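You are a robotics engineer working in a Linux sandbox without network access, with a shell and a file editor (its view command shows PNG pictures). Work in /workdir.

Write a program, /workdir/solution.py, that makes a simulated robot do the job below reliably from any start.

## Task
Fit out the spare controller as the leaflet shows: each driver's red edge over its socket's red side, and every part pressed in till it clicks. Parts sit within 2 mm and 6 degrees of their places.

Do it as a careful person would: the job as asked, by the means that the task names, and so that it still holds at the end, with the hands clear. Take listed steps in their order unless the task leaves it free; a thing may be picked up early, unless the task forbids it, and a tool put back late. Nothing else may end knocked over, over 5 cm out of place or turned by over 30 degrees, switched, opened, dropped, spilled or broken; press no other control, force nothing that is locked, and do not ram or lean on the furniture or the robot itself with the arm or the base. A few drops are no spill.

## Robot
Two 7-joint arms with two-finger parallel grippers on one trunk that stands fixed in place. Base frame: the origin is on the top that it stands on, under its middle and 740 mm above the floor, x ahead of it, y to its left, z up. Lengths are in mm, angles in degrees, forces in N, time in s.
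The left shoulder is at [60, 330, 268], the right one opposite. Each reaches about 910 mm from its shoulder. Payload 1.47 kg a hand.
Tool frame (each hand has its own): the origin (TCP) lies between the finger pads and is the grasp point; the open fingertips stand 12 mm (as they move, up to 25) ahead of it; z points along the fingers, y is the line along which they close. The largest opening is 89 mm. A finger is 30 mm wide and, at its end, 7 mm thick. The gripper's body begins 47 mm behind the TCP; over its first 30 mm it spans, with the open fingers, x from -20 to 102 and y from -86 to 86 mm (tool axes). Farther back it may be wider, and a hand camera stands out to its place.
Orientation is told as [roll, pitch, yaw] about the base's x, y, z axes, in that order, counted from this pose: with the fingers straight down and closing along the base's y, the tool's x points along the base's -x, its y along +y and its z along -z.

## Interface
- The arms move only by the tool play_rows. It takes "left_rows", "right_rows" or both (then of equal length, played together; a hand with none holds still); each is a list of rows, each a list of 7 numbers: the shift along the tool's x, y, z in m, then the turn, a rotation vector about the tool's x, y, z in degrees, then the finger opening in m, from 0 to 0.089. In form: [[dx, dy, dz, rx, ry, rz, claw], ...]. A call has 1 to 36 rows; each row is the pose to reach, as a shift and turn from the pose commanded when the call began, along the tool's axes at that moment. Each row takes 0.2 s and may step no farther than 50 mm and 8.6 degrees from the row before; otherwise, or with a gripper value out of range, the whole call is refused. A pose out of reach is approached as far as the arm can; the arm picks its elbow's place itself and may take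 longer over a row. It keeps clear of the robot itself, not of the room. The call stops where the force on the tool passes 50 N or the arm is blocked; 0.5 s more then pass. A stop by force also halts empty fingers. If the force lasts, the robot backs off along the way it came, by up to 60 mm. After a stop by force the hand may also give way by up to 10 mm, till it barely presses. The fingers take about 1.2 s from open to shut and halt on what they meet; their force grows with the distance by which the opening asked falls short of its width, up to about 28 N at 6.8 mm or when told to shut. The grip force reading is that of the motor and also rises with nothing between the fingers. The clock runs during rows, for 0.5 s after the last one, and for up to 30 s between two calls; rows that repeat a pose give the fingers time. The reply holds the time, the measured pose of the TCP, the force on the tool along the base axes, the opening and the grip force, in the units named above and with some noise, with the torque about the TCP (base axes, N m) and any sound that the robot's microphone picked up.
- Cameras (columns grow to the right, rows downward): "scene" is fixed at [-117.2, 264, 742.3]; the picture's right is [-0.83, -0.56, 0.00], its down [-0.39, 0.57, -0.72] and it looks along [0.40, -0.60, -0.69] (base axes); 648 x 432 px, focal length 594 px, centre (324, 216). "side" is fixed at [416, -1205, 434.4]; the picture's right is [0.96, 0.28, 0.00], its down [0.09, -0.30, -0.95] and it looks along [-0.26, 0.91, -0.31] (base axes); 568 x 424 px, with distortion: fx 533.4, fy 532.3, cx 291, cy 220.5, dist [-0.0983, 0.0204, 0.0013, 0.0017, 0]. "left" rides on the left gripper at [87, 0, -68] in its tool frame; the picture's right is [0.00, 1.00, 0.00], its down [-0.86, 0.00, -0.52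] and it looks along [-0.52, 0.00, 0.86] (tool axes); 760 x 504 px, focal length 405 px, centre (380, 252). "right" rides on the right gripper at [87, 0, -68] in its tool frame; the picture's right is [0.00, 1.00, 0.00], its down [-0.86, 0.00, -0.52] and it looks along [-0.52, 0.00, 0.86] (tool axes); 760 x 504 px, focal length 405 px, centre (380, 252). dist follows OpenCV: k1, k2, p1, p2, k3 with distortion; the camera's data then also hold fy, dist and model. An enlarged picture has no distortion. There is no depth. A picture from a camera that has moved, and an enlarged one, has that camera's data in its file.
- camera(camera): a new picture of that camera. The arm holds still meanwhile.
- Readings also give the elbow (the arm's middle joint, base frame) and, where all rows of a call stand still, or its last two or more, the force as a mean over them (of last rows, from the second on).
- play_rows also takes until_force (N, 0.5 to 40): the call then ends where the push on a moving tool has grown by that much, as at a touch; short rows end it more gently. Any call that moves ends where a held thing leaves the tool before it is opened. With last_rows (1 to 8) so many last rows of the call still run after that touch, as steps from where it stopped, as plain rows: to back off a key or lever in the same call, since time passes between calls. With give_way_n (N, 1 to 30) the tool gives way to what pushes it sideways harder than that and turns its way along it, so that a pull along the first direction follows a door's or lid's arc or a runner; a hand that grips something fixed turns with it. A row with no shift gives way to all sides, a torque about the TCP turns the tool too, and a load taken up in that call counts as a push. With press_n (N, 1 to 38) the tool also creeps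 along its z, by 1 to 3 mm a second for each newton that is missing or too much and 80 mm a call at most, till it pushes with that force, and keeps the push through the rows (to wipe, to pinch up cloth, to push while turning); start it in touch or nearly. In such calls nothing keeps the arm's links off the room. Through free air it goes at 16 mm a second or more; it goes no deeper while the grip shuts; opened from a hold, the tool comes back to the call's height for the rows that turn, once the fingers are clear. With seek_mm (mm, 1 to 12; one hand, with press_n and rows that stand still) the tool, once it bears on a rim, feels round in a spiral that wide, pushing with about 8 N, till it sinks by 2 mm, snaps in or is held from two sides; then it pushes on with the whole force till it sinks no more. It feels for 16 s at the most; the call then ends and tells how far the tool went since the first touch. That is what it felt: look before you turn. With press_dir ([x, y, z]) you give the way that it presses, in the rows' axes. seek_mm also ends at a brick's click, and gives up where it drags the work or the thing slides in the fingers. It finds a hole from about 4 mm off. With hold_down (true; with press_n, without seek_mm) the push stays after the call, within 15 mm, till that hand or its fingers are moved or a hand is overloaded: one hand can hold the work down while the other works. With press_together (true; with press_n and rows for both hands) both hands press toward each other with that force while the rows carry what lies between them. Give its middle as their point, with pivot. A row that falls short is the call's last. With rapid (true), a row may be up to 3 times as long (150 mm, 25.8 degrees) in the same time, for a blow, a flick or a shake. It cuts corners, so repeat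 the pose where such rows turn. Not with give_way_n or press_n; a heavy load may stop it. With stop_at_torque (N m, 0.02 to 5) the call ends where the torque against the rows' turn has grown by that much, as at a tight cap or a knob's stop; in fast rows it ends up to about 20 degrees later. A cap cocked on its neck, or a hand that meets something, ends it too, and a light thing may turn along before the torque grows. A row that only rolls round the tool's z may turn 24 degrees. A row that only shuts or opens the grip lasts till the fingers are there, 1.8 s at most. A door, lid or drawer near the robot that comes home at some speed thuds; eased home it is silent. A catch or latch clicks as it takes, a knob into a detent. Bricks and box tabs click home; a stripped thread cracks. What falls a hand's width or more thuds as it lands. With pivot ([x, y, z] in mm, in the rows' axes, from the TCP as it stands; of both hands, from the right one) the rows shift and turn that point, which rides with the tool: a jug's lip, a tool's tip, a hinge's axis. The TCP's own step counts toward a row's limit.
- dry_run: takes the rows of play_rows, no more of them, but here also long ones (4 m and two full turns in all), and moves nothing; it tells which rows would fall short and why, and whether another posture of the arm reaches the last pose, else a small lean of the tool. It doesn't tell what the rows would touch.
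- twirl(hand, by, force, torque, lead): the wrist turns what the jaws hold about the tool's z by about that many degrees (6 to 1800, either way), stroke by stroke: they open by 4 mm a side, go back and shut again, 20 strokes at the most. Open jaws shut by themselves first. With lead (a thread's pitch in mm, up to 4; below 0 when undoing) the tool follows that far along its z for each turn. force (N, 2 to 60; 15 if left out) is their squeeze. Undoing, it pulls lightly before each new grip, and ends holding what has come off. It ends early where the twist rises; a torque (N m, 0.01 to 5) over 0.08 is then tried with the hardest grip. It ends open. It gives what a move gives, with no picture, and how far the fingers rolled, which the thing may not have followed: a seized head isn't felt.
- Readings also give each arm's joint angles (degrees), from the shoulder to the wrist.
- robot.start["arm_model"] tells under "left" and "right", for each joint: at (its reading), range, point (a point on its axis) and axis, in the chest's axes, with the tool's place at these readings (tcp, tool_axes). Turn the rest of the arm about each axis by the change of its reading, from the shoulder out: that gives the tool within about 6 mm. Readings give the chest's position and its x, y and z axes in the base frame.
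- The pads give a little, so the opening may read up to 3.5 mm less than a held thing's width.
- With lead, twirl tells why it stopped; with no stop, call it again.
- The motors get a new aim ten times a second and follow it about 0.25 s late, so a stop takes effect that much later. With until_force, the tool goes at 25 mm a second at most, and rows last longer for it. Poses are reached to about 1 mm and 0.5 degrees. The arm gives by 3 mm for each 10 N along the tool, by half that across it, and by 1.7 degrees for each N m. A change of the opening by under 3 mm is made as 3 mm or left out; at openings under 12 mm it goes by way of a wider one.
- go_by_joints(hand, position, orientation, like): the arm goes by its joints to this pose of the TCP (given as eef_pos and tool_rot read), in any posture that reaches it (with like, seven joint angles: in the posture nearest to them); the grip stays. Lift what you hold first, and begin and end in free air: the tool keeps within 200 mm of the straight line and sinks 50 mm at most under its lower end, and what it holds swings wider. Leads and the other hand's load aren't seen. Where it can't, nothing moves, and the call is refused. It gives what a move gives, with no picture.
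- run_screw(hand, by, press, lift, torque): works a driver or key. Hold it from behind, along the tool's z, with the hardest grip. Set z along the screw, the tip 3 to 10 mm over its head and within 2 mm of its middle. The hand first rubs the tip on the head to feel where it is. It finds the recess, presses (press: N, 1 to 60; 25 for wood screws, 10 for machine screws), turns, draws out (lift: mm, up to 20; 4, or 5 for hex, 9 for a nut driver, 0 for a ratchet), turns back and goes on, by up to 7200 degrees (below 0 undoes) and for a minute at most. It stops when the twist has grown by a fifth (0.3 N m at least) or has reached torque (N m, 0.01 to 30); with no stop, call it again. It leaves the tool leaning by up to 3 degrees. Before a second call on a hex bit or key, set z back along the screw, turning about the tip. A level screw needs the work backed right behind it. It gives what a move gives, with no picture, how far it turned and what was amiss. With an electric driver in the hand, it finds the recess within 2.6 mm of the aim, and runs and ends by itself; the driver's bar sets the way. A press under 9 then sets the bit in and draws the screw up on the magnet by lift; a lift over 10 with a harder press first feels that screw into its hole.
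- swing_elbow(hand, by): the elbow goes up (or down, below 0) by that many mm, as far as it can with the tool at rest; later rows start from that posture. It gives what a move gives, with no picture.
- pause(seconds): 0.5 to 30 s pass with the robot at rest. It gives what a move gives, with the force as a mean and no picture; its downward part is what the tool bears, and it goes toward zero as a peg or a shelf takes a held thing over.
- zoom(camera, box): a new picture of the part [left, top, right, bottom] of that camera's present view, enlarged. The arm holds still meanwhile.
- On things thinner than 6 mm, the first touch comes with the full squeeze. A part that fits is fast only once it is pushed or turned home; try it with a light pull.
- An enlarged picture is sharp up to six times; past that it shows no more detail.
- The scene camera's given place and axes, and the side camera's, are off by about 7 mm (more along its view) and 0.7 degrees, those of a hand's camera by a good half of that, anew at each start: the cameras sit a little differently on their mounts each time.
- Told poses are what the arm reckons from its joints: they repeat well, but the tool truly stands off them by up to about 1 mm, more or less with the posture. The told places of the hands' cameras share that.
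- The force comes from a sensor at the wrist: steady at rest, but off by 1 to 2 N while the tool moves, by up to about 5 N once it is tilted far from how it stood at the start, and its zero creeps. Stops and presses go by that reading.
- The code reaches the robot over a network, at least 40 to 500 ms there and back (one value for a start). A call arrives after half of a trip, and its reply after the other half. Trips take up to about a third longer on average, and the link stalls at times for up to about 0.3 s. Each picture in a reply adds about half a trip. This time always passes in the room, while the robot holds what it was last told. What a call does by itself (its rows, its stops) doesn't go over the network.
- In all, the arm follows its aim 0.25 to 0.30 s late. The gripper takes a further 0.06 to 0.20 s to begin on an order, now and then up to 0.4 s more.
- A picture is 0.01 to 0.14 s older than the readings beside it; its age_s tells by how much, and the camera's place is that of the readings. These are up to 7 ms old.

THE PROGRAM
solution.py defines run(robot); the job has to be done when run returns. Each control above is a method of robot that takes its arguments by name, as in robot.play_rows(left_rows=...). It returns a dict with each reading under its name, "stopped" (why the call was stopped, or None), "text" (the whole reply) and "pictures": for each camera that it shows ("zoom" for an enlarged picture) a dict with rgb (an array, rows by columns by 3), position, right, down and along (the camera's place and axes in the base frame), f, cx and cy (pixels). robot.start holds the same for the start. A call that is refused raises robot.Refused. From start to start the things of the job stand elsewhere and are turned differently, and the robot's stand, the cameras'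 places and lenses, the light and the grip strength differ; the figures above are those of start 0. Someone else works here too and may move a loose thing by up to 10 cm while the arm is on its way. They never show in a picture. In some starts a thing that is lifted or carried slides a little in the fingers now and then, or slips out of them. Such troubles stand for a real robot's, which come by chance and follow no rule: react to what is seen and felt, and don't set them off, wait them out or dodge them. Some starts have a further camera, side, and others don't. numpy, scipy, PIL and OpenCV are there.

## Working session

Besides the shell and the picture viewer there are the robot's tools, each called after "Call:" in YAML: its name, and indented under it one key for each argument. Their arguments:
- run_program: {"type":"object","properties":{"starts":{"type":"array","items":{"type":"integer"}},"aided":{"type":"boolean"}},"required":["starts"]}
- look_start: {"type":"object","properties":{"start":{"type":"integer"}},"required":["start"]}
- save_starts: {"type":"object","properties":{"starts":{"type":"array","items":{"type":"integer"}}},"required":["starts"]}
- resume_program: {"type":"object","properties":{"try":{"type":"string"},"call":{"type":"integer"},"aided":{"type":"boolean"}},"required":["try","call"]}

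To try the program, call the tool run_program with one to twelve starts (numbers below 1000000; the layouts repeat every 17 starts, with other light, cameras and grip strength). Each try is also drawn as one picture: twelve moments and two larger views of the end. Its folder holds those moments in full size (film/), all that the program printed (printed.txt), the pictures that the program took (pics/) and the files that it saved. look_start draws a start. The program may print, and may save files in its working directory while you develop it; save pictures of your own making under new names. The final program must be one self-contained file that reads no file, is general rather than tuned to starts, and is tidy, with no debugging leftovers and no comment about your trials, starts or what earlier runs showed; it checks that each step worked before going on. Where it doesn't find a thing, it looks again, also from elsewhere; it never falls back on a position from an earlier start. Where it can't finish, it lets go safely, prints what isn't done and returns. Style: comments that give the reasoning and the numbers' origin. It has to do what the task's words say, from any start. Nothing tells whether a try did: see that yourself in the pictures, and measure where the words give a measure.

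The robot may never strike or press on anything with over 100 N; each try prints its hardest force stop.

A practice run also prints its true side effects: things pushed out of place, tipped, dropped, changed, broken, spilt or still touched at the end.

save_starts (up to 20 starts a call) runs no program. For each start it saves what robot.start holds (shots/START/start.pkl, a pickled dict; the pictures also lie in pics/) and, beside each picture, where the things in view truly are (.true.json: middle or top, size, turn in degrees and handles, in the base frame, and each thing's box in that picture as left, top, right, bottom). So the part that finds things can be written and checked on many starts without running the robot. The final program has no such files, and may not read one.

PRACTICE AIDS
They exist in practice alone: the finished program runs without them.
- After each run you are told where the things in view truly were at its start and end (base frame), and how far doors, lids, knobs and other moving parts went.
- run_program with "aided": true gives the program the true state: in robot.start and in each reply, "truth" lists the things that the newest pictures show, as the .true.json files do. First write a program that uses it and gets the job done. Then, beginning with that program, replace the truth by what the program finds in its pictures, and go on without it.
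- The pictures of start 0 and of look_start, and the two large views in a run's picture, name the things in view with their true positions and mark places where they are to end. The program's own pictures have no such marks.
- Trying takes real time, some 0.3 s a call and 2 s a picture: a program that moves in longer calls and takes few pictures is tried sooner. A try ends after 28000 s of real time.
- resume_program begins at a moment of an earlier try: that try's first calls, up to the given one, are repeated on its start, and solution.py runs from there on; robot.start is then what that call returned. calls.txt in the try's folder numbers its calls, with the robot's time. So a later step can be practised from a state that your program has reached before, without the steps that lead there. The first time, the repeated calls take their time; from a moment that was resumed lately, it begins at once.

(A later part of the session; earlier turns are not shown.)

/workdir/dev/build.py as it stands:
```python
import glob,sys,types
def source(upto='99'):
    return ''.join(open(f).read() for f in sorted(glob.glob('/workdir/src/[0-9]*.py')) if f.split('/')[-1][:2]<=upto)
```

```bash
cd /workdir && cat src/70_job.py
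```

```text
# ---------------------------------------------------------------- the job

SURE = 0.5  # right fits find 0.6 to 0.9 of the edges that they expect, wrong ones less than 0.4
LOOK_RISE = 33.0  # from this far above a grip, the camera sees the whole part in front of the fingers


class Job:
    def __init__(self, robot):
        self.hand = Hand(robot)
        self.parts = [Part(*step) for step in LEAFLET]
        self.board = None
        self.held = None  # the pose of the part in the fingers, in the tool frame

    def goal(self, part):
        return self.board @ part.seat

    def things(self):
        """Shapes and poses of the fingers and of all parts at rest."""
        return [self.hand.fingers()] + [(part.shape, self.goal(part) if part.home else part.place)
                                        for part in self.parts if part.home or part.place is not None]

    # Looking

    def survey(self):
        """Find the board and all loose parts anew, from as many lookouts as it takes."""
        loose = [part for part in self.parts if not part.home]
        for part in loose:
            part.place = None
        for lookout in LOOKOUTS:
            self.hand.travel([lookout])
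            self.hand.jaws(0)  # shut fingers hide only the robot's own foot
            view = self.hand.look()
            if self.board is None:
                for guesses in board_guesses(view):
                    self.board = self.identify(BOARD, guesses, 12, 3.0, tilt=1.0)
                if self.board is None:
                    continue
                self.board = self.hand.level(self.board)
                view.place = self.hand.pose @ self.hand.lens_on_tool
            # Parts rich in edges come first: a plain fuse half fits a driver of its colour.
            for kind in sorted(dict.fromkeys(part.kind for part in loose), key=lambda kind: -len(kind.shape.points)):
                self.search(view, kind, [part for part in loose if part.kind is kind and part.place is None])
            if all(part.place is not None for part in loose):
                return

    def search(self, view, kind, wanted):
        for guesses in part_guesses(view, kind):
            if not wanted:
                break
            known = [(part.shape, part.place) for part in self.parts if part.place is not None]
            taken = kind is not BRIDGE and any(covers(*thing, guesses[0][:3, 3], 3) for thing in [(BOARD, self.board), *known])
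            place = None if taken else self.identify(kind.loose, guesses, 10, kind.depth)
            if place is not None:
                # Either way round fits a part with two like ends; take the way that needs the lesser turn.
                yaw = yaw_of(self.board) + wrap(yaw_of(place) - yaw_of(self.board), kind.period)
                wanted.pop(0).place = pose(place[:3, 3], turn(z=yaw))

    def identify(self, shape, guesses, radius, depth, tilt=0.3):
        """The pose of an upright thing near the guesses, from an enlarged picture; None if it isn't there."""
        view = self.hand.zoom(apply(guesses[0], shape.corners), radius + 6)
        place, score = locate(view, shape, guesses, radius, [3, 3, depth, tilt, tilt, 6], around=[self.hand.fingers()])
        return place if score > SURE else None

    def measure(self, part, radius):
        """Fit the held part and the board in one picture, so that the camera's errors drop out between them."""
        hand = self.hand
        place = hand.pose @ self.held
        view = hand.zoom(np.r_[apply(place, part.shape.corners), apply(self.goal(part), part.shape.corners)], 14)
        axes, fingers = hand.pose[:3, :3], [hand.fingers()]
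        tilted = [place @ pose(rotation=turn(y=tilt)) for tilt in range(-20, 21, 5)]
        place, score = locate(view, part.shape, [place], radius, [1.5, 1.5, 1.5, 0.3, 0.5, 0.3], axes, fingers)
        if score < 0.6:  # between flat pads a part can slide along x and z and turn about y
            other = locate(view, part.shape, tilted, 10, [3, 1.5, 3, 0.3, 3, 0.3], axes, fingers)
            place, score = other if other[1] > score + 0.08 else (place, score)
        if score < SURE:
            raise Trouble("it is not seen in the fingers")
        self.sight_board(view, [(part.shape, place)])
        self.held = inverse(hand.pose) @ place
        return view

    def sight_board(self, view, around):
        board, score = locate(view, BOARD, [self.board], 4, [2, 2, 2, 0.3, 0.3, 0.5],
                              around=around + self.things())
        if score < SURE:
            raise Trouble("the board is not seen")
        self.board = board

    def standing(self, part):
        """How high the part stands above its seat, seen from close by; None if it isn't in its holes."""
        goal = self.goal(part)
        view = self.hand.zoom(apply(goal, part.shape.corners), 16)
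        self.sight_board(view, [(part.shape, goal)])
        goal, around = self.goal(part), [(BOARD, self.board), *self.things()]
        fits = [refine([view], part.shape, goal @ pose([0, 0, rise]), [0.15, 0.15, 2, 0.5, 0.5, 0.5], around=around,
                       steps=(0.6, 0.4, 0.3)) for rise in np.arange(0, part.kind.legs)]
        scores = [support([view], part.shape, place, around) for place in fits]
        return (inverse(goal) @ fits[np.argmax(scores)])[2, 3] if max(scores) > SURE else None

    # Handling

    def pick(self, part):
        hand, kind = self.hand, part.kind
        hand.jaws(kind.width + 14)
        # Next to the robot's column the wrist has to lean away from it.
        grips = [kind.grip(lean) for lean in (0, 10, 20)]
        grip = grips[hand.travel(*[[shifted(part.place @ grip, [0, 0, LOOK_RISE]), shifted(part.place @ grip, [-4, 0, -2])]
                                   for grip in grips])]
        guesses = [pose([*part.place[:2, 3], kind.level], turn(z=yaw_of(part.place) + off)) for off in (0, -4, 4)]
        place = self.identify(kind.loose, guesses, 9, kind.depth)
        if place is None:
            part.place = None
            raise Trouble("it is no longer where it was seen")
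        part.place = place = pose(place[:3, 3], turn(z=yaw_of(place)))
        hand.move(shifted(place @ grip, [0, 0, kind.top - kind.bite + 5]))
        if not hand.move(place @ grip, stride=5, until_force=5):
            part.place = None
            raise Trouble("the fingers met something on their way down")
        hand.jaws(0)
        if abs(hand.width - kind.width) > 2:
            part.place = None
            raise Trouble("the fingers did not close on it")
        # The pads have centred and squared it; its height and its place along them are as seen.
        seen = inverse(hand.pose) @ place
        self.held = pose(seen[:3, 3] * [1, 0, 1], inverse(grip)[:3, :3])
        hand.holding, hand.hang, part.place = kind.width, hand.pose[2, 3] - place[2, 3] + kind.legs, None
        hand.move(shifted(hand.aim, [0, 0, 12]), stride=3)

    def carry_to(self, place):
        """The tool's pose that brings the held part's origin to that of `place`, without turning the tool."""
        return pose(place[:3, 3] - self.hand.pose[:3, :3] @ self.held[:3, 3], self.hand.aim[:3, :3])

    def offset(self, part):
        return inverse(self.goal(part)) @ self.hand.pose @ self.held

    def hover(self, part):
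        """Hold the part square to the board, its legs 12 mm over their holes."""
        hand = self.hand
        above = pose([0, 0, part.kind.legs + 12])
        for _ in range(3):
            self.measure(part, 6)
            if np.linalg.norm(turn_of(self.offset(part)) * [1, 1, 2 if part.kind is BRIDGE else 1]) < 0.8:
                return
            hand.move(self.goal(part) @ above @ inverse(self.held), stride=10)

    def feel(self, part):
        """Rest the legs on the rim of their holes and look.

        A picture tells where along a ray the part is only roughly, but the touch gives its height exactly."""
        hand, kind = self.hand, part.kind
        down, zero = -self.board[:3, 2], hand.force
        hand.move(self.carry_to(self.goal(part) @ pose([0, kind.aside, kind.legs + 5])), stride=10)
        if hand.move(self.carry_to(self.goal(part) @ pose([0, kind.aside, kind.legs - 6])), stride=1.2, until_force=3):
            raise Trouble("its legs did not meet the socket")
        hand.push(down, 0.8, 2.5, zero)
        view = self.measure(part, 2)
        place = hand.pose @ self.held
        ray = place[:3, 3] - view.eye
        excess = self.offset(part)[2, 3] - kind.legs
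        if abs(excess) > 4:
            raise Trouble("it met something other than its socket")
        self.held = inverse(hand.pose) @ shifted(place, ray * excess / (ray @ down))

    def enter(self, part, shift):
        """Lower the legs into their holes and push as hard as the grip allows. Tells whether they went in.

        Legs that found the holes' mouths sink over 1 mm under 7 N; on the rim they don't sink at all."""
        hand, legs = self.hand, part.kind.legs
        down, clicks = -self.board[:3, 2], hand.clicks
        hand.move(shifted(hand.aim, -4 * down))
        hand.move(self.carry_to(self.goal(part) @ pose([shift, 0, legs + 2.5])))
        zero = hand.force
        hand.move(self.carry_to(self.goal(part) @ pose([shift, 0, 1.5])), stride=1, until_force=5)
        for force in (6, 13, 20):  # parts begin to slide between the pads at about 23 N
            depth = legs - self.offset(part)[2, 3]
            if force > 6 and depth < 0.6:
                return False
            hand.push(down, 1.2, force, zero, rock=0.7 * (force > 13 and depth < 2.3))
            if hand.clicks > clicks:
                hand.play([shifted(hand.aim, 1.5 * down)] * 2)  # the click comes just before the seat
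                return True
        rise = self.standing(part)
        return rise is not None and rise < legs - 2.3  # with less in its holes, a part falls over when let go

    def insert(self, part):
        """Bring the held part into its holes, and let go once it stands in them."""
        hand, kind = self.hand, part.kind
        hand.travel([self.goal(part) @ pose([0, 0, rise]) @ inverse(self.held) for rise in (kind.legs + 12, -3)])
        for shift in (0, 0, 0.7, -0.7, 1.4, -1.4):  # x, across the camera's view, is the least sure
            self.hover(part)
            self.feel(part)
            if self.enter(part, shift):
                return self.let_go(kind)
            hand.move(shifted(hand.aim, hand.pose[:3, 3] - hand.aim[:3, 3] + [0, 0, 12]), stride=5)
        raise Trouble("its legs do not go in")

    def let_go(self, kind):
        hand = self.hand
        hand.play([between(hand.aim, hand.pose, 0.8)])  # take off the load first
        hand.jaws(kind.width + 8)
        hand.move(shifted(hand.aim, [0, 0, LOOK_RISE]), stride=10)

    def press(self, part):
        """Push on the part's top with shut fingertips; a catch takes 35 N at the most."""
        hand, kind = self.hand, part.kind
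        over = self.goal(part) @ upright(0, 0, kind.top + fingertips(0))
        down = -self.board[:3, 2]
        hand.jaws(0)
        hand.move(shifted(over, -10 * down), stride=15)
        zero = hand.force
        hand.move(shifted(over, 4 * down), stride=1.5, until_force=4)
        hand.push(down, 1.5, 38, zero)
        if hand.force[2] - zero[2] < 30:
            hand.play([shifted(hand.aim, 1.5 * down)] * 2)  # the click comes just before the seat
        hand.move(shifted(over, -12 * down), stride=6)
        hand.move(shifted(self.goal(part) @ kind.grip(), -LOOK_RISE * down))

    def make_way(self):
        """A bridge that stands over the board is in the way of every other part: set it down beside the board."""
        bridge = self.parts[-1]
        seats = [part.seat[:3, 3] + [x, 0, 0] for part in self.parts[:-1] if not part.home for x in (-10, 10)]
        if bridge.place is None or not seats or not covers(bridge.shape, bridge.place, apply(self.board, seats), 18):
            return
        self.pick(bridge)
        self.set_down(bridge)

    def set_down(self, part):
        """Stand the held part on the table beyond the board, as near to it as the other parts allow."""
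        hand = self.hand
        others = np.array([other.place[:3, 3] for other in self.parts if other.place is not None]).reshape(-1, 3)
        spots = [pose([*apply(self.board, [x, y, 0])[:2], part.kind.legs], turn(z=yaw_of(self.board)))
                 for x in (75, 95, 115) for y in (0, 25, -25, 50, -50)]
        spot = next((spot for spot in spots if not covers(part.shape, spot, others, 35)), spots[0])
        hand.travel([shifted(spot, [0, 0, rise]) @ inverse(self.held) for rise in (10, -4)])
        hand.move(shifted(hand.aim, [0, 0, -18]), stride=2, until_force=4)
        part.place = pose([*(hand.pose @ self.held)[:2, 3], part.kind.legs], spot[:3, :3])
        self.let_go(part.kind)

    def fit(self, part):
        if part.place is None:
            self.survey()
        if part.place is None:
            raise Trouble("it is not found")
        self.make_way()
        self.pick(part)
        clicks = self.hand.clicks
        self.insert(part)
        if self.hand.clicks == clicks:
            self.press(part)
        for _ in range(3):
            rise = self.standing(part)
            if rise is None:
                raise Trouble("it is not seen in its holes")
            if rise < 0.7:
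                part.home = True
                return
            self.press(part)
        raise Trouble("it does not go home")

    def run(self):
        hand = self.hand
        hand.retire()
        hand.take_posture(POSTURES[0])
        hand.travel([LOOKOUTS[0]])
        hand.calibrate()
        for part in self.parts:
            for _ in range(5):
                try:
                    self.fit(part)
                    break
                except Trouble as trouble:
                    print(f"{part.name}: {trouble}")
                    if hand.holding:
                        return
                    hand.jaws(part.kind.width + 14)
            else:
                break
        hand.retire()


def run(robot):
    job = Job(robot)
    job.run()
    left = [part.name for part in job.parts if not part.home]
    print("Not done: " + ", ".join(left) if left else "All ten parts are pressed home.")
```

```bash
cd /workdir && cat dev/trace.py dev/skip.py dev/make.py dev/edit.py dev/lg.sh dev/show.py dev/resume.py dev/sum.py; ls runs | tail -20; python3 dev/sum.py runs/020_*
```

```text
import traceback as _tb
_shots=[]
def _fmt(a):
    if isinstance(a,Part): return a.name
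    if isinstance(a,Kind): return a.name
    if isinstance(a,np.ndarray) and a.shape==(4,4): return f'{a[:3,3]}{turn_of(a)}'
    if isinstance(a,(View,Shape,list)): return type(a).__name__
    if isinstance(a,float): return f'{a:.2f}'
    return str(a)
def _wrap(cls,name,after=None):
    f=getattr(cls,name)
    def g(self,*a,**k):
        log('>>',name,*map(_fmt,a))
        try: r=f(self,*a,**k)
        except Trouble as e:
            log('<< TROUBLE',name,e); raise
        log('<<',name,_fmt(r),after(self,*a) if after else '')
        return r
    setattr(cls,name,g)
_locate=locate
def locate(view,shape,guesses,radius,*a,**k):
    t=_time.process_time(); p,s=_locate(view,shape,guesses,radius,*a,**k)
    log(f'   locate pic{_spy.npic} n={len(shape.low)} g={len(guesses)} r={radius} -> {_fmt(p)} s={s:.2f} d={p[:3,3]-guesses[0][:3,3]} cpu={_time.process_time()-t:.1f}')
    _shots.append((_spy.npic,view.f,view.centre,view.place,view.size,shape.low,shape.high,shape.paints,shape.radii,p,s))
    return p,s
_off=lambda j,p,*a:'off '+_fmt(j.offset(p))
for _n in [n for n in vars(Job) if not n.startswith('_') and n not in ('goal','things','offset','carry_to','identify','search','sight_board','run')]:
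    _wrap(Job,_n,_off if _n in ('measure','feel','enter') else (lambda j,p,*a:'held '+_fmt(j.held)) if _n=='pick' else None)
_wrap(Hand,'calibrate',lambda h:_fmt(h.lens_on_tool))
_states={}
_init=Job.__init__
def _snap(job,n):
    h=job.hand
    _states[n]=_pickle.dumps(dict(job={k:v for k,v in vars(job).items() if k not in('hand','parts')},hand={k:v for k,v in vars(h).items() if k not in('robot','lens')},
        lens=(h.lens.f,h.lens.centre,h.lens.size),parts=[{k:v for k,v in vars(p).items() if k not in('kind','shape')} for p in job.parts]))
def _init2(job,robot):
    if 'STATE' in globals():
        st=_pickle.loads(STATE); job.parts=[Part(*s) for s in LEAFLET]; vars(job).update(st['job'])
        for p,d in zip(job.parts,st['parts']): vars(p).update(d)
        h=job.hand=Hand.__new__(Hand); vars(h).update(st['hand']); h.robot=robot
        h.lens=View.__new__(View); h.lens.f,h.lens.centre,h.lens.size=st['lens']
    else: _init(job,robot)
    robot.hook=lambda n:_snap(job,n)
Job.__init__=_init2
_run=run
def run(robot):
    global _spy
    _spy=Spy(robot)
    try: globals().get('experiment',_run)(_spy)
    except Exception:
        log(_tb.format_exc()); print(_tb.format_exc()[-300:])
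    _pickle.dump(_states,open('states.pkl','wb'))
    _pickle.dump(_shots,open('fits.pkl','wb'))
def experiment(robot):
    j=Job(robot); h=j.hand
    h.retire(); h.take_posture(POSTURES[0]); h.travel([LOOKOUTS[0]]); h.calibrate()
    for part in list(j.parts):
        for _ in range(3):
            try: j.fit(part); break
            except Trouble as e:
                print(part.name,e)
                if h.holding: return
                h.jaws(part.kind.width+14)
                if 'slipped' in str(e):
                    h.travel([raised(h.aim,130)]); h.look()
                    if part.kind.depth<1: j.parts.remove(part); break
                if 'not found' in str(e): j.parts.remove(part); break
    h.retire()
import sys; sys.path.insert(0,'/workdir/dev')
from build import source
s=source()
if len(sys.argv)>1:
    s+=open('/workdir/dev/logwrap.py').read()+''.join(open(f).read() for f in sys.argv[1:])
else: s=s.rstrip()+'\n'
open('/workdir/solution.py','w').write(s)
compile(s,'solution.py','exec')
def sub(p,*pairs):
    p='/workdir/src/'+p; s=open(p).read()
    for a,b in pairs:
        assert s.count(a)==1,(p,a,s.count(a)); s=s.replace(a,b)
    open(p,'w').write(s)
grep -v ' zoom \| camera ' $1 | sed -e "s/play_rows {'right_rows': //" -e 's/\["right joints allow[^"]*"/[/' -e 's/ q=\[[^]]*\]//' -e 's/ T=\[[^]]*\]//' -e "s/'[0-9]*x\.\.\[[^]]*\]'//" -e 's/stop=None//' -e 's/(right hand): the force on the tool changed by as much as was asked/FORCE/' -e "s,; the commanded pose now lies.*,," | cut -c1-${2:-200}
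"""python3 dev/show.py RUN cols scale pic [pic...] : pictures with the logged fits drawn in (pic<0: bare)"""
import sys,pickle,glob; sys.path.insert(0,'/workdir/dev')
from build import source
exec(source())
np.set_printoptions(precision=2,suppress=True,linewidth=170)
def fits(run):
    out={}
    for n,f,c,place,size,lo,hi,pa,ra,p,s in pickle.load(open(run+'/fits.pkl','rb')):
        out.setdefault(n,[]).append((f,c,place,list(zip(lo,hi,pa,ra)),p,s))
    return out
def picture(run,n):
    calls=[int(l.split()[0][1:]) for l in open(run+'/log.txt') if l.startswith('#') and l.split()[1] in ('zoom','camera')]
    files=sorted((f for f in glob.glob(run+'/pics/*.png') if not f.split('/')[-1].startswith('000')),key=lambda f:int(f.split('/')[-1].split('_')[0]))
    return cv2.imread(files[calls.index(n)])
def view_of(run,n,F):
    f,c,place=F[n][0][:3]; return View(dict(rgb=picture(run,n)[...,::-1],f=f,cx=c[0]+.5,cy=c[1]+.5),place)
def draw(view,shape,place,around=(),img=None):
    im=view.rgb[...,::-1].copy() if img is None else img
    e=Edges(view,shape,place,around)
    if not len(e.index): return im
    o,w=e.match(view,0.3); t=e.normals[:,::-1]*[1,-1]*e.reach[:,None]*0.6
    for p,d,ww in zip(e.pixels,t,w):
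        cv2.line(im,tuple(np.round((p-d)*16).astype(int)),tuple(np.round((p+d)*16).astype(int)),(0,255,0) if ww>0.2 else (255,0,255),1,cv2.LINE_AA,4)
    return im
def sheet(ims,out,cols=2,sc=1):
    ims=[cv2.resize(i,(int(760*sc),int(504*sc)),interpolation=cv2.INTER_AREA) for i in ims]
    while len(ims)%cols: ims.append(ims[0]*0)
    cv2.imwrite(out,np.vstack([np.hstack(ims[i:i+cols]) for i in range(0,len(ims),cols)]))
if __name__=='__main__':
    run=sys.argv[1]; F=fits(run); ims=[]
    for n in map(int,sys.argv[4:]):
        im=picture(run,abs(n))
        if n in F:
            v=view_of(run,n,F)
            for f,c,place,b,p,s in F[n][:1]: im=draw(v,Shape(b),p,img=im)
        cv2.putText(im,str(abs(n)),(5,22),0,.8,(0,255,255),2); ims.append(im)
    sheet(ims,'/tmp/s.png',int(sys.argv[2]),float(sys.argv[3]))
"""python3 dev/resume.py RUN call exp.py : solution.py = src + trace + state of RUN after that call + experiment(robot)"""
import sys,pickle; sys.path.insert(0,'/workdir/dev')
from build import source
st=pickle.load(open(sys.argv[1]+'/states.pkl','rb'))[int(sys.argv[2])]
s=source()+open('/workdir/dev/logwrap.py').read()+open('/workdir/dev/trace.py').read()+f'STATE={st!r}\n'+open(sys.argv[3]).read()
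open('/workdir/solution.py','w').write(s); compile(s,'s','exec')
"""python3 dev/sum.py runs/018_* : one line per part"""
import sys,re
for run in sys.argv[1:]:
    L=open(run+'/log.txt').read().split('\n'); print('==',run.split('/')[-1],[l for l in open(run+'/printed.txt').read().split('\n') if l][-1:][0][:90] if open(run+'/printed.txt').read().strip() else '')
    cur=[];F=0;n='';last=None
    for l in L:
        m=re.match(r'#(\d+) ',l)
        if m: n=m[1]
        m=re.search(r' F=\[[^,]*,[^,]*, ([^\]]*)\]',l)
        if m: F=float(m[1])
        if l.startswith('>> fit'):
            name=l[7:].replace(' driver in socket','').replace(' fuse in the','').replace(' holder','').replace(' in its socket','').replace('fan ','').replace(' in its posts','')
            if name!=last: cur.append('|'+name+'#'+n)
            last=name
        elif l.startswith('>> survey'): cur.append('S')
        elif l.startswith('>> set_down'): cur.append('SETDOWN')
        elif 'go_by_joints' in l and int(n)>3: cur.append('J')
        elif l.startswith('<< enter'): cur.append(('e' if 'True' in l else 'MISS')+re.search(r'off \[\s*\S+\s+\S+\s+([^\]\s]+)',l)[1][:4])
        elif l.startswith('<< standing'): cur.append('s'+l.split()[2][:4])
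        elif l.startswith('>> press'): cur.append('P')
        elif l.startswith('<< TROUBLE fit'): cur.append('!['+l[15:]+' #'+n+']')
        elif 'Error' in l: cur.append(l)
        m=re.search(r'heard: ([^\']*)',l)
        if m: cur.append(f'{m[1].replace("snap","*")}{F:.0f}')
    print(' '.join(cur))
011_start0
012_start0
013_start0
014_start0
015_start0
016_start0
017_start2
018_start0
018_start1
018_start3
018_start8
019_start3
020_start1
020_start10
020_start2
020_start4
020_start5
020_start6
020_start7
020_start9
== 020_start1 blue driver in socket Y its legs did not meet the socket
|blue X#5 S s0.85 e0.93 P *30 s0.04 |blue Y#65 ![its legs did not meet the socket #80]
== 020_start10 gold driver in socket E1 the board is not seen
|blue X#5 S *16 e0.05 s0.09 |blue Y#61 s0.80 e0.99 P *23 s0.01 |blue Z#103 s0.82 e1.08 P *27 s0.00 |gold E1#148 ![the board is not seen #159]
== 020_start2 
|blue X#5 S *14 e-0.2 s-0.0 |blue Y#48 *19 e0.25 s0.01 |blue Z#77 *12 e0.15 s0.01 |gold E1#105 s0.61 e0.91 P *21 s-0.0 |gold E2#146 *20 e-0.0 s0.04 |red 10 A#176 *13 e0.2 s0.33 |blue 15 A#207 *14 e-0. s0.04 |yellow 20 A#238 *13 e-0.1 s0.00 |relay#269 s3.29 e3.58 P *18 s-0.4 |bridge#312 s0.78 e0.47 P *24 s-0.0
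== 020_start4 blue driver in socket Y it is no longer where it was seen
|blue X#5 S *18 e0.15 s0.11 |blue Y#52 ![it is no longer where it was seen #56] S *16 e-0.1 s0.10 |blue Z#99 s0.72 e1. P *27 s0.01 |gold E1#141 *18 e0.15 s0.08 |gold E2#170 *18 e0.25 s0.09 |red 10 A#199 *14 e0.2 s0.08 |blue 15 A#229 *10 e0.2 s0.00 |yellow 20 A#259 *10 e-0. s-0.1 |relay#289 s3.28 e3.56 P *17 s-0.6 |bridge#332 s0.82 e0.58 P *29 s-0.0
== 020_start5 
|blue X#5 S s0.85 e1.05 P *23 s0.00 |blue Y#65 s0.77 e0.97 P *22 s-0.0 |blue Z#106 *20 e0.09 s0.04 |gold E1#138 *17 e-0.0 s0.04 |gold E2#167 *17 e0.05 s0.07 |red 10 A#196 *16 e-0.1 s0.02 |blue 15 A#227 s2.45 e2.94 P *18 s-0.0 |yellow 20 A#270 *11 e-0.1 s-0.3 |relay#302 s3.39 e3.75 P *19 s-0.4 |bridge#346 s0.77 e0.44 P *32 s-0.1
== 020_start6 
|blue X#5 S *21 e0.05 s0.09 |blue Y#49 *21 e-0.0 s0.07 |blue Z#78 s0.81 e1.08 P *29 s-0.0 |gold E1#120 s0.73 e1.01 P *25 s0.01 |gold E2#161 *12 e-0.1 s0.05 |red 10 A#189 *12 e-0. s0.04 |blue 15 A#219 *10 e-0.2 s0.03 |yellow 20 A#248 *10 e-0.0 s-0.0 |relay#277 s3.22 e3.37 P *18 s-0.4 |bridge#320 *18 e-0.9 s-0.0
== 020_start7 
|blue X#5 S *15 e0.25 s0.08 |blue Y#48 *16 e0.25 s0.05 |blue Z#76 *15 e-0.1 s0.07 |gold E1#105 *10 e0.05 s0.08 |gold E2#132 s0.73 e0.98 P *23 s-0.0 |red 10 A#173 *15 e-0.4 s-0.3 |blue 15 A#205 *14 e0.3 s0.12 |yellow 20 A#236 *11 e-0.4 s0.20 |relay#265 s3.05 e3.44 P *17 s-0.6 |bridge#308 sNone MISS0.49 s0.81 e0.56 P *29 s-0.0
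== 020_start9 blue driver in socket Z it is not seen in the fingers
|blue X#5 S *20 e-0.1 s0.10 |blue Y#49 s0.75 e0.98 P *30 s-0.0 |blue Z#91 ![it is not seen in the fingers #102]
```

```bash
cd /workdir && sh dev/lg.sh runs/020_start1/log.txt 200 | head -120
```

```text
#1 } t=1.6 p=[259.9, -329.9, 329.8] r=[-0.1, -0.2, 0.0] F=[-0.3, 0.1, 0.4] w=89.0 g=0.1  []
#2 go_by_joints {'hand': 'right', 'position': [260.0, -330.0, 330.0], 'orientation': [0.0, 0.0, 180.0], 'like': [95, -30, -80, 150, 125, -45, -110]} t=10.2 p=[259.8, -329.8, 330.1] r=[0.2, 0.1, -180.0
#3 dry {'right_rows': } -> 'every row is in reach'
#4 } t=12.1 p=[384.7, -380.0, 264.8] r=[-0.3, -0.1, 180.0] F=[0.1, 0.1, 0.3] w=89.0 g=0.1  []
>> calibrate
   locate pic5 n=6 g=29 r=10 -> [ 386.64 -385.75  272.31][-179.55   -0.26    0.17] s=0.78 d=[-5.34 -5.72 -4.45] cpu=0.5
<< calibrate True [ 84.38  -5.23 -59.56][-24.62 -24.3   87.72]
>> fit blue driver in socket X
>> survey
#6 dry {'right_rows': } -> 'every row is in reach'
#7 } t=14.0 p=[384.6, -379.9, 264.9] r=[-0.3, 0.0, 180.0] F=[0.2, 0.0, 0.3] w=89.0 g=0.2  []
#8 } t=16.0 p=[384.6, -379.9, 264.7] r=[-0.3, 0.0, 180.0] F=[0.2, 0.1, 0.2] w=0.0 g=23.0  []
   locate pic10 n=112 g=6 r=12 -> [ 276.74 -405.2    20.85][0.03 0.05 0.13] s=0.81 d=[1.96 1.91 0.85] cpu=2.2
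   locate pic11 n=27 g=36 r=10 -> [ 280.28 -186.15   10.44][-0.   -0.01  4.24] s=0.97 d=[1.92 0.34 0.44] cpu=1.1
   locate pic12 n=27 g=36 r=10 -> [ 231.98 -239.73   10.25][0.04 0.02 4.21] s=0.95 d=[2.37 0.58 0.25] cpu=1.2
   locate pic13 n=27 g=36 r=10 -> [ 335.76 -232.14   10.36][-0.01  0.    4.24] s=0.96 d=[1.49 0.61 0.36] cpu=1.1
   locate pic14 n=27 g=36 r=10 -> [ 228.46 -189.97   10.45][0.04 0.03 4.19] s=0.97 d=[ 1.68 -0.1   0.45] cpu=1.4
   locate pic15 n=27 g=36 r=10 -> [ 283.99 -236.03   10.52][0.01 0.   4.24] s=0.96 d=[2.19 0.47 0.52] cpu=1.3
   locate pic16 n=6 g=5 r=10 -> [ 377.41 -378.14    7.97][   0.03   -0.06 -149.95] s=0.77 d=[1.49 0.56 0.97] cpu=0.2
   locate pic17 n=1 g=18 r=10 -> [ 419.57 -555.17   12.78][ 0.01 -0.1  17.54] s=0.76 d=[-0.17  0.31  0.08] cpu=0.2
   locate pic18 n=2 g=18 r=10 -> [ 375.7  -568.03   12.66][-0.01  0.03 16.57] s=0.91 d=[ 1.62  1.05 -0.04] cpu=0.2
   locate pic19 n=2 g=18 r=10 -> [ 287.7  -594.78   12.67][ 0.01  0.02 16.41] s=0.90 d=[ 0.52  1.22 -0.03] cpu=0.2
   locate pic20 n=2 g=18 r=10 -> [ 331.74 -581.38   12.68][-0.   -0.   16.22] s=0.87 d=[ 0.81  1.35 -0.02] cpu=0.2
<< survey None 
>> make_way
<< make_way None 
>> pick blue driver in socket X
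#21 } t=29.0 p=[384.6, -379.9, 264.7] r=[-0.3, 0.0, 180.0] F=[0.2, 0.0, 0.4] w=24.0 g=0.1  []
#22 dry {'right_rows': } -> 'every row is in reach'
#23 } t=31.7 p=[279.8, -185.4, 74.7] r=[-0.1, 0.0, -175.9] F=[0.5, 0.1, 0.2] w=24.0 g=0.0  []
   locate pic24 n=27 g=3 r=9 -> [ 280.87 -185.42   10.73][ 0.07 -0.02  4.06] s=0.97 d=[0.6  0.73 0.73] cpu=0.2
#25 } t=32.9 p=[280.9, -185.4, 57.3] r=[-0.2, 0.0, -175.9] F=[0.4, 0.0, 0.4] w=24.0 g=0.0  []
#26 , 'until_force': 5} t=34.3 p=[280.8, -184.5, 42.1] r=[-0.2, -0.1, -175.9] F=[0.2, 0.0, 0.4] w=24.0 g=0.1  []
#27 } t=35.7 p=[280.8, -184.6, 42.1] r=[-0.2, -0.1, -175.9] F=[0.3, 0.0, 0.4] w=9.9 g=27.8  []
#28 } t=37.3 p=[281.5, -184.9, 53.9] r=[-0.2, -0.1, -175.9] F=[0.5, -0.1, 0.0] w=9.9 g=27.4  []
<< pick None held [ 0.07  0.   31.36][180.  -0.   0.]
>> insert blue driver in socket X
#29 dry {'right_rows': } -> 'every row is in reach'
#30 } t=40.6 p=[276.7, -347.3, 70.4] r=[0.0, -0.3, -179.9] F=[0.3, 0.0, 0.5] w=9.9 g=27.7  []
>> hover blue driver in socket X
>> measure blue driver in socket X 6
   locate pic31 n=27 g=1 r=6 -> [ 276.74 -347.91   39.08][-0.1   0.23  0.11] s=0.80 d=[ 0.13 -0.61  0.04] cpu=0.1
   locate pic31 n=112 g=1 r=4 -> [ 277.35 -404.88   20.74][-0.1  -0.01  0.1 ] s=0.87 d=[ 0.41  0.45 -0.04] cpu=0.3
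<< measure View off [-0.51 -1.06 18.24][-0.    0.25  0.01]
<< hover None 
>> feel blue driver in socket X
#32 } t=42.0 p=[277.2, -344.2, 62.7] r=[0.0, -0.3, -179.9] F=[0.5, -0.1, 0.5] w=9.9 g=28.4  []
#33 , 'until_force': 3} t=43.8 p=[277.4, -344.0, 58.6] r=[-0.1, -0.3, -179.9] F=[0.4, 0.0, 0.4] w=9.9 g=28.1 stop=stopped in row 6 FORCE
#34 } t=44.8 p=[277.4, -344.0, 58.6] r=[-0.1, -0.3, -179.9] F=[-0.4, -0.1, 3.7] w=9.9 g=27.6  []
>> measure blue driver in socket X 2
   locate pic35 n=27 g=1 r=2 -> [ 277.59 -344.58   27.42][-0.1   0.16  0.13] s=0.77 d=[ 0.15 -0.02  0.15] cpu=0.1
   locate pic35 n=112 g=1 r=4 -> [ 277.29 -404.86   20.74][-0.04  0.01  0.09] s=0.88 d=[-0.06  0.02 -0.  ] cpu=0.2
<< measure View off [0.4  2.28 6.53][-0.06  0.15  0.04]
<< feel None off [-0.05  2.25  6.05][-0.06  0.15  0.04]
>> enter blue driver in socket X 0
#36 } t=46.1 p=[277.5, -344.0, 61.7] r=[0.0, -0.3, -179.9] F=[0.5, 0.0, 0.0] w=9.9 g=27.9  []
#37 } t=47.0 p=[277.6, -345.5, 61.4] r=[-0.1, -0.2, -179.9] F=[0.4, 0.3, 0.1] w=9.9 g=28.2  []
#38 , 'until_force': 5} t=49.0 p=[277.9, -345.9, 57.7] r=[0.0, -0.2, -179.9] F=[0.5, -0.3, 0.3] w=9.9 g=27.5 stop=stopped in row 7 FORCE
#39 } t=50.0 p=[278.1, -346.0, 57.6] r=[0.0, -0.2, -179.9] F=[0.0, -0.6, 3.5] w=9.9 g=27.5  []
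#40 } t=51.0 p=[277.4, -346.8, 55.4] r=[-0.1, -0.2, -179.9] F=[0.4, 0.0, 0.4] w=9.9 g=28.0  []
#41 } t=52.1 p=[277.2, -347.1, 54.4] r=[-0.1, -0.2, -179.9] F=[0.3, 0.2, 0.2] w=9.9 g=28.2  []
#42 } t=53.1 p=[277.7, -346.5, 53.7] r=[-0.1, -0.2, -179.9] F=[0.8, -0.1, 2.8] w=9.9 g=28.5  []
#43 } t=54.1 p=[277.7, -346.5, 53.6] r=[-0.1, -0.3, -179.9] F=[-0.1, -0.4, 7.3] w=9.9 g=27.6  []
#44 } t=55.2 p=[277.8, -346.5, 53.6] r=[0.0, -0.3, -179.9] F=[-0.9, -0.3, 10.9] w=9.9 g=28.0  []
#45 } t=56.2 p=[277.8, -346.4, 53.5] r=[0.1, -0.2, -180.0] F=[-0.2, -1.9, 13.8] w=9.9 g=28.0  []
#46 } t=57.2 p=[277.8, -346.6, 53.5] r=[-0.1, -0.3, -179.9] F=[-1.7, 0.9, 16.9] w=9.9 g=27.7  []
#47 } t=58.2 p=[277.8, -346.4, 53.4] r=[0.1, -0.3, -180.0] F=[-1.6, -1.7, 20.4] w=9.9 g=28.0  []
>> standing blue driver in socket X
   locate pic48 n=112 g=1 r=4 -> [ 277.36 -404.84   20.65][-0.03 -0.04  0.06] s=0.86 d=[ 0.07  0.02 -0.09] cpu=0.2
<< standing 0.85 
<< enter True off [ 0.25 -0.28  0.93][-0.27  0.2  -0.03]
>> let_go blue driver
#49 } t=59.9 p=[277.8, -346.6, 53.6] r=[-0.1, -0.3, -179.9] F=[0.4, -0.2, 4.5] w=9.9 g=28.2  []
#50 } t=61.3 p=[277.6, -346.6, 53.6] r=[-0.1, -0.3, -179.9] F=[0.6, -0.1, 0.4] w=17.9 g=0.1  []
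#51 } t=62.7 p=[277.2, -346.3, 85.4] r=[-0.1, -0.2, -179.9] F=[0.3, -0.3, 0.2] w=17.9 g=0.1  []
<< let_go None 
<< insert None 
>> press blue driver in socket X
#52 } t=63.9 p=[277.3, -346.3, 85.3] r=[-0.1, -0.2, -179.9] F=[0.3, -0.1, 0.2] w=0.0 g=22.2  []
#53 } t=64.8 p=[277.2, -347.0, 71.9] r=[-0.1, -0.3, -179.9] F=[0.6, 0.1, 0.7] w=0.0 g=22.2  []
#54 , 'until_force': 4} t=67.1 p=[277.3, -346.9, 63.5] r=[-0.1, -0.2, -179.9] F=[0.7, -0.2, 1.1] w=0.0 g=22.2 stop=stopped in row 9 FORCE
#55 } t=68.1 p=[277.3, -346.9, 63.4] r=[-0.1, -0.2, -179.9] F=[0.2, -0.3, 3.7] w=0.0 g=21.9  []
#56 } t=69.1 p=[277.6, -346.8, 63.2] r=[0.0, -0.3, -179.9] F=[-0.9, -0.5, 9.9] w=0.0 g=22.2  []
#57 } t=70.1 p=[277.6, -346.8, 63.2] r=[0.0, -0.4, -179.9] F=[-1.9, -0.7, 13.4] w=0.0 g=22.3  []
#58 } t=71.2 p=[277.7, -347.0, 63.0] r=[-0.1, -0.3, -179.8] F=[-2.5, 0.5, 19.4] w=0.0 g=21.8  []
#59 } t=72.2 p=[277.6, -346.9, 63.0] r=[0.0, -0.2, -179.9] F=[-1.9, -0.6, 22.5] w=0.0 g=21.7  []
#60 } t=73.2 p=[277.6, -346.7, 62.8] r=[0.1, -0.3, -179.9] F=[-2.5, -0.6, 25.9] w=0.0 g=22.1  []
#61 } t=74.2 p=[277.5, -347.0, 61.9] r=[0.1, -0.3, -179.9] F=[-4.1, -0.8, 29.7] w=0.0 g=21.5  [, 'heard: snap']
#62 } t=75.2 p=[277.5, -347.0, 61.9] r=[0.1, -0.3, -179.9] F=[-4.3, -0.4, 32.6] w=0.0 g=22.0  []
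#63 } t=76.6 p=[277.0, -346.9, 73.7] r=[-0.1, -0.2, -179.9] F=[0.4, 0.2, 0.2] w=0.0 g=22.6  []
#64 } t=77.4 p=[277.3, -346.8, 85.5] r=[-0.1, -0.1, -179.9] F=[0.6, 0.1, 0.4] w=0.0 g=21.8  []
<< press None 
>> standing blue driver in socket X
   locate pic65 n=112 g=1 r=4 -> [ 277.37 -404.96   20.9 ][-0.09 -0.07  0.1 ] s=0.86 d=[ 0.01 -0.12  0.25] cpu=0.2
<< standing 0.04 
<< fit None 
>> fit blue driver in socket Y
>> make_way
<< make_way None 
>> pick blue driver in socket Y
#66 } t=79.7 p=[277.1, -347.0, 85.2] r=[-0.1, -0.2, -179.9] F=[0.5, 0.0, 0.3] w=24.0 g=0.0  []
#67 dry {'right_rows': } -> 'every row is in reach'
#68 } t=81.3 p=[232.4, -240.0, 74.1] r=[-0.1, -0.3, -175.8] F=[0.6, 0.0, 0.3] w=24.0 g=0.1  []
   locate pic69 n=27 g=3 r=9 -> [ 232.97 -238.96   10.4 ][0.11 0.03 4.04] s=0.89 d=[0.99 0.77 0.4 ] cpu=0.2
#70 } t=82.5 p=[232.9, -238.5, 57.5] r=[-0.1, -0.3, -175.9] F=[0.5, 0.2, 0.5] w=24.0 g=0.1  []
#71 , 'until_force': 5} t=83.9 p=[233.1, -239.1, 41.4] r=[-0.1, -0.3, -175.8] F=[0.6, -0.1, 0.7] w=24.0 g=0.1  []
#72 } t=85.4 p=[233.2, -239.0, 41.4] r=[-0.2, -0.3, -175.8] F=[0.7, -0.3, 0.6] w=9.9 g=28.3  []
#73 } t=87.0 p=[233.0, -239.0, 53.7] r=[-0.2, -0.3, -175.8] F=[0.6, -0.2, 0.2] w=9.9 g=28.0  []
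<< pick None held [-0.07  0.   31.  ][180.  -0.   0.]
>> insert blue driver in socket Y
#74 dry {'right_rows': } -> 'every row is in reach'
#75 } t=90.1 p=[277.0, -376.9, 70.0] r=[-0.2, -0.1, -179.6] F=[0.5, -0.1, 0.8] w=9.9 g=28.1  []
>> hover blue driver in socket Y
>> measure blue driver in socket Y 6
   locate pic76 n=27 g=1 r=6 -> [ 274.91 -377.48   38.38][0.13 0.12 0.45] s=0.58 d=[-1.97 -0.69 -0.61] cpu=0.1
   locate pic76 n=27 g=9 r=10 -> [ 268.56 -377.56   33.09][0.12 4.2  0.46] s=0.77 d=[-8.31 -0.77 -5.91] cpu=0.3
   locate pic76 n=112 g=1 r=4 -> [ 277.06 -405.17   20.78][-0.04  0.01  0.12] s=0.85 d=[-0.31 -0.21 -0.12] cpu=0.4
<< measure View off [-8.44 -1.39 12.13][0.16 4.18 0.34]
#77 } t=91.7 p=[283.1, -375.6, 75.7] r=[-0.2, 3.7, -180.0] F=[0.2, 0.0, 0.3] w=9.9 g=28.2  []
>> measure blue driver in socket Y 6
```

```bash
cd /workdir && sh dev/lg.sh runs/020_start1/log.txt 170 | sed -n '120,150p'; echo ======; sh dev/lg.sh runs/020_start9/log.txt 170 | tail -32; echo =====;  sh dev/lg.sh runs/020_start10/log.txt 170 | head -24 | grep locate; sh dev/lg.sh runs/020_start10/log.txt 170 | tail -22; python3 dev/show.py runs/020_start1 2 1 76 -76 78 -78
```

```text
>> measure blue driver in socket Y 6
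   locate pic78 n=27 g=1 r=6 -> [ 276.64 -376.21   37.81][0.04 0.38 0.11] s=0.78 d=[-0.49 -0.   -0.5 ] cpu=0.1
   locate pic78 n=112 g=1 r=4 -> [ 277.49 -404.86   20.94][-0.11 -0.05  0.08] s=0.85 d=[0.44 0.3  0.16] cpu=0.3
<< measure View off [-0.8  -0.37 16.72][0.15 0.43 0.03]
<< hover None 
>> feel blue driver in socket Y
#79 } t=93.2 p=[283.7, -373.0, 69.1] r=[-0.2, 3.6, -180.0] F=[0.0, -0.1, 0.2] w=9.9 g=28.2  []
#80 , 'until_force': 3} t=95.6 p=[284.2, -372.7, 58.6] r=[-0.2, 3.6, -180.0] F=[0.3, -0.5, 1.1] w=9.9 g=28.2  []
<< TROUBLE feel its legs did not meet the socket
<< TROUBLE insert its legs did not meet the socket
<< TROUBLE fit its legs did not meet the socket
======
#88 } t=118.6 p=[276.3, -376.6, 62.0] r=[0.2, 0.0, -179.8] F=[-5.6, 0.2, 32.4] w=0.0 g=22.6  []
#89 } t=120.2 p=[276.0, -376.5, 73.5] r=[0.0, 0.1, -179.8] F=[-0.1, 0.2, 0.0] w=0.0 g=22.3  []
#90 } t=121.1 p=[276.6, -376.8, 84.6] r=[0.0, 0.1, -179.8] F=[0.0, 0.2, 0.4] w=0.0 g=22.8  []
<< press None 
>> standing blue driver in socket Y
   locate pic91 n=112 g=1 r=4 -> [ 276.42 -405.87   20.72][-0.09 -0.12  0.08] s=0.83 d=[-0.15 -0.06  0.28] cpu=0.2
<< standing -0.01 
<< fit None 
>> fit blue driver in socket Z
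>> make_way
<< make_way None 
>> pick blue driver in socket Z
#92 } t=123.7 p=[276.6, -376.8, 84.4] r=[0.0, 0.1, -179.8] F=[0.1, 0.1, 0.4] w=24.1 g=0.0  []
#93 dry {'right_rows': } -> 'every row is in reach'
#94 } t=126.0 p=[358.3, -235.1, 73.7] r=[0.2, -0.2, -175.1] F=[-0.3, -0.1, 0.8] w=24.1 g=0.1  []
   locate pic95 n=27 g=3 r=9 -> [ 358.59 -235.71   10.88][ 0.05 -0.05  4.73] s=0.95 d=[ 0.59 -0.65  0.88] cpu=0.2
#96 } t=127.5 p=[358.1, -235.8, 57.0] r=[0.1, -0.2, -175.0] F=[-0.1, 0.2, 0.3] w=24.1 g=0.0  []
#97 , 'until_force': 5} t=129.0 p=[358.5, -235.4, 41.8] r=[0.2, -0.1, -175.0] F=[0.1, 0.3, 0.5] w=24.1 g=0.1  []
#98 } t=130.6 p=[358.4, -235.8, 41.6] r=[0.2, -0.1, -175.1] F=[-0.2, 0.2, 0.4] w=10.1 g=27.6  []
#99 } t=132.3 p=[358.3, -235.5, 53.9] r=[0.2, -0.1, -175.0] F=[0.0, 0.0, 0.2] w=10.1 g=27.8  []
<< pick None held [ 0.25 -0.   30.72][180.  -0.   0.]
>> insert blue driver in socket Z
#100 dry {'right_rows': } -> 'every row is in reach'
#101 } t=136.1 p=[275.5, -406.1, 70.0] r=[0.0, 0.0, -179.7] F=[0.1, 0.0, 0.1] w=10.1 g=27.8  []
>> hover blue driver in socket Z
>> measure blue driver in socket Z 6
   locate pic102 n=27 g=1 r=6 -> [ 273.84 -405.78   38.77][-0.02 -0.05  0.3 ] s=0.49 d=[-1.92  0.32 -0.51] cpu=0.1
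   locate pic102 n=27 g=9 r=10 -> [ 274.8  -405.96   37.24][ -0.03 -15.76   0.28] s=0.55 d=[-0.96  0.14 -2.04] cpu=0.3
<< TROUBLE measure it is not seen in the fingers
<< TROUBLE hover it is not seen in the fingers
<< TROUBLE insert it is not seen in the fingers
<< TROUBLE fit it is not seen in the fingers
=====
   locate pic5 n=6 g=29 r=10 -> [ 386.58 -379.64  267.58][179.78  -0.2   -0.18] s=0.71 d=[-6.2   0.46 -9.39] cpu=0.5
   locate pic10 n=112 g=6 r=12 -> [ 273.3  -406.75   20.3 ][  0.27  -0.39 -17.71] s=0.13 d=[9.72 6.71 0.3 ] cpu=2.1
   locate pic15 n=112 g=6 r=12 -> [ 274.6  -406.31   19.83][-0.34  0.29  0.34] s=0.67 d=[ 3.3   2.47 -0.17] cpu=2.2
   locate pic16 n=27 g=36 r=10 -> [ 249.58 -246.14   10.26][ 0.01 -0.01  3.03] s=0.94 d=[ 1.45 -0.08  0.26] cpu=1.2
   locate pic17 n=27 g=36 r=10 -> [ 145.6  -251.37   10.03][0.06 0.03 3.04] s=0.97 d=[ 2.02 -0.32  0.03] cpu=1.2
   locate pic18 n=27 g=36 r=10 -> [ 172.2  -644.15   10.87][ -0.    -0.01 -36.6 ] s=0.15 d=[5.94 2.47 0.87] cpu=1.2
   locate pic19 n=27 g=36 r=10 -> [ 143.12 -201.66   10.2 ][0.07 0.04 3.09] s=0.96 d=[1.69 0.28 0.2 ] cpu=1.4
   locate pic20 n=27 g=36 r=10 -> [ 197.66 -248.79   10.17][0.03 0.03 3.05] s=0.97 d=[2.42 0.09 0.17] cpu=1.2
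   locate pic21 n=1 g=18 r=10 -> [ 289.61 -585.56   12.74][ 0.01 -0.09 26.24] s=0.88 d=[-0.13  0.04  0.04] cpu=0.2
   locate pic22 n=2 g=18 r=10 -> [ 249.09 -605.81   12.67][-0.02  0.07 26.05] s=0.93 d=[ 0.56  0.35 -0.03] cpu=0.2
<< make_way None 
>> pick gold driver in socket E1
#149 } t=194.7 p=[276.5, -405.2, 84.4] r=[-0.2, 0.1, -179.5] F=[0.0, -0.1, -0.1] w=24.1 g=0.0  []
#150 dry {'right_rows': } -> 'every row is in reach'
#151 } t=197.5 p=[143.1, -202.5, 74.5] r=[-0.1, -0.1, -176.9] F=[0.1, 0.2, 0.2] w=24.1 g=0.1  []
   locate pic152 n=27 g=3 r=9 -> [ 145.04 -200.5    10.13][0.11 0.04 2.92] s=0.95 d=[1.92 1.15 0.13] cpu=0.2
#153 } t=198.9 p=[144.8, -200.6, 56.4] r=[-0.2, -0.1, -177.0] F=[0.1, 0.1, 0.3] w=24.1 g=0.1  []
#154 , 'until_force': 5} t=200.4 p=[144.9, -200.1, 40.7] r=[-0.2, -0.1, -176.9] F=[0.1, 0.1, 0.2] w=24.1 g=0.1  []
#155 } t=202.0 p=[145.0, -200.2, 40.7] r=[-0.3, -0.1, -176.9] F=[0.1, 0.1, 0.2] w=9.9 g=28.1  []
#156 } t=203.7 p=[145.2, -200.4, 52.9] r=[-0.3, -0.1, -176.9] F=[0.1, 0.2, -0.4] w=9.9 g=27.9  []
<< pick None held [ 0.08  0.   30.57][180.  -0.   0.]
>> insert gold driver in socket E1
#157 dry {'right_rows': } -> 'every row is in reach'
#158 } t=208.3 p=[277.0, -434.2, 69.6] r=[-0.1, 0.0, -179.6] F=[0.0, 0.1, 0.0] w=9.9 g=27.8  []
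>> hover gold driver in socket E1
>> measure gold driver in socket E1 6
   locate pic159 n=27 g=1 r=6 -> [ 274.78 -433.59   39.07][ 0.07 -0.1   0.37] s=0.74 d=[-2.3   0.56  0.04] cpu=0.1
   locate pic159 n=112 g=1 r=4 -> [ 276.34 -404.67   20.11][0.04 0.07 0.35] s=0.43 d=[-0.16  0.26  0.03] cpu=0.3
<< TROUBLE measure the board is not seen
<< TROUBLE hover the board is not seen
<< TROUBLE insert the board is not seen
<< TROUBLE fit the board is not seen
```

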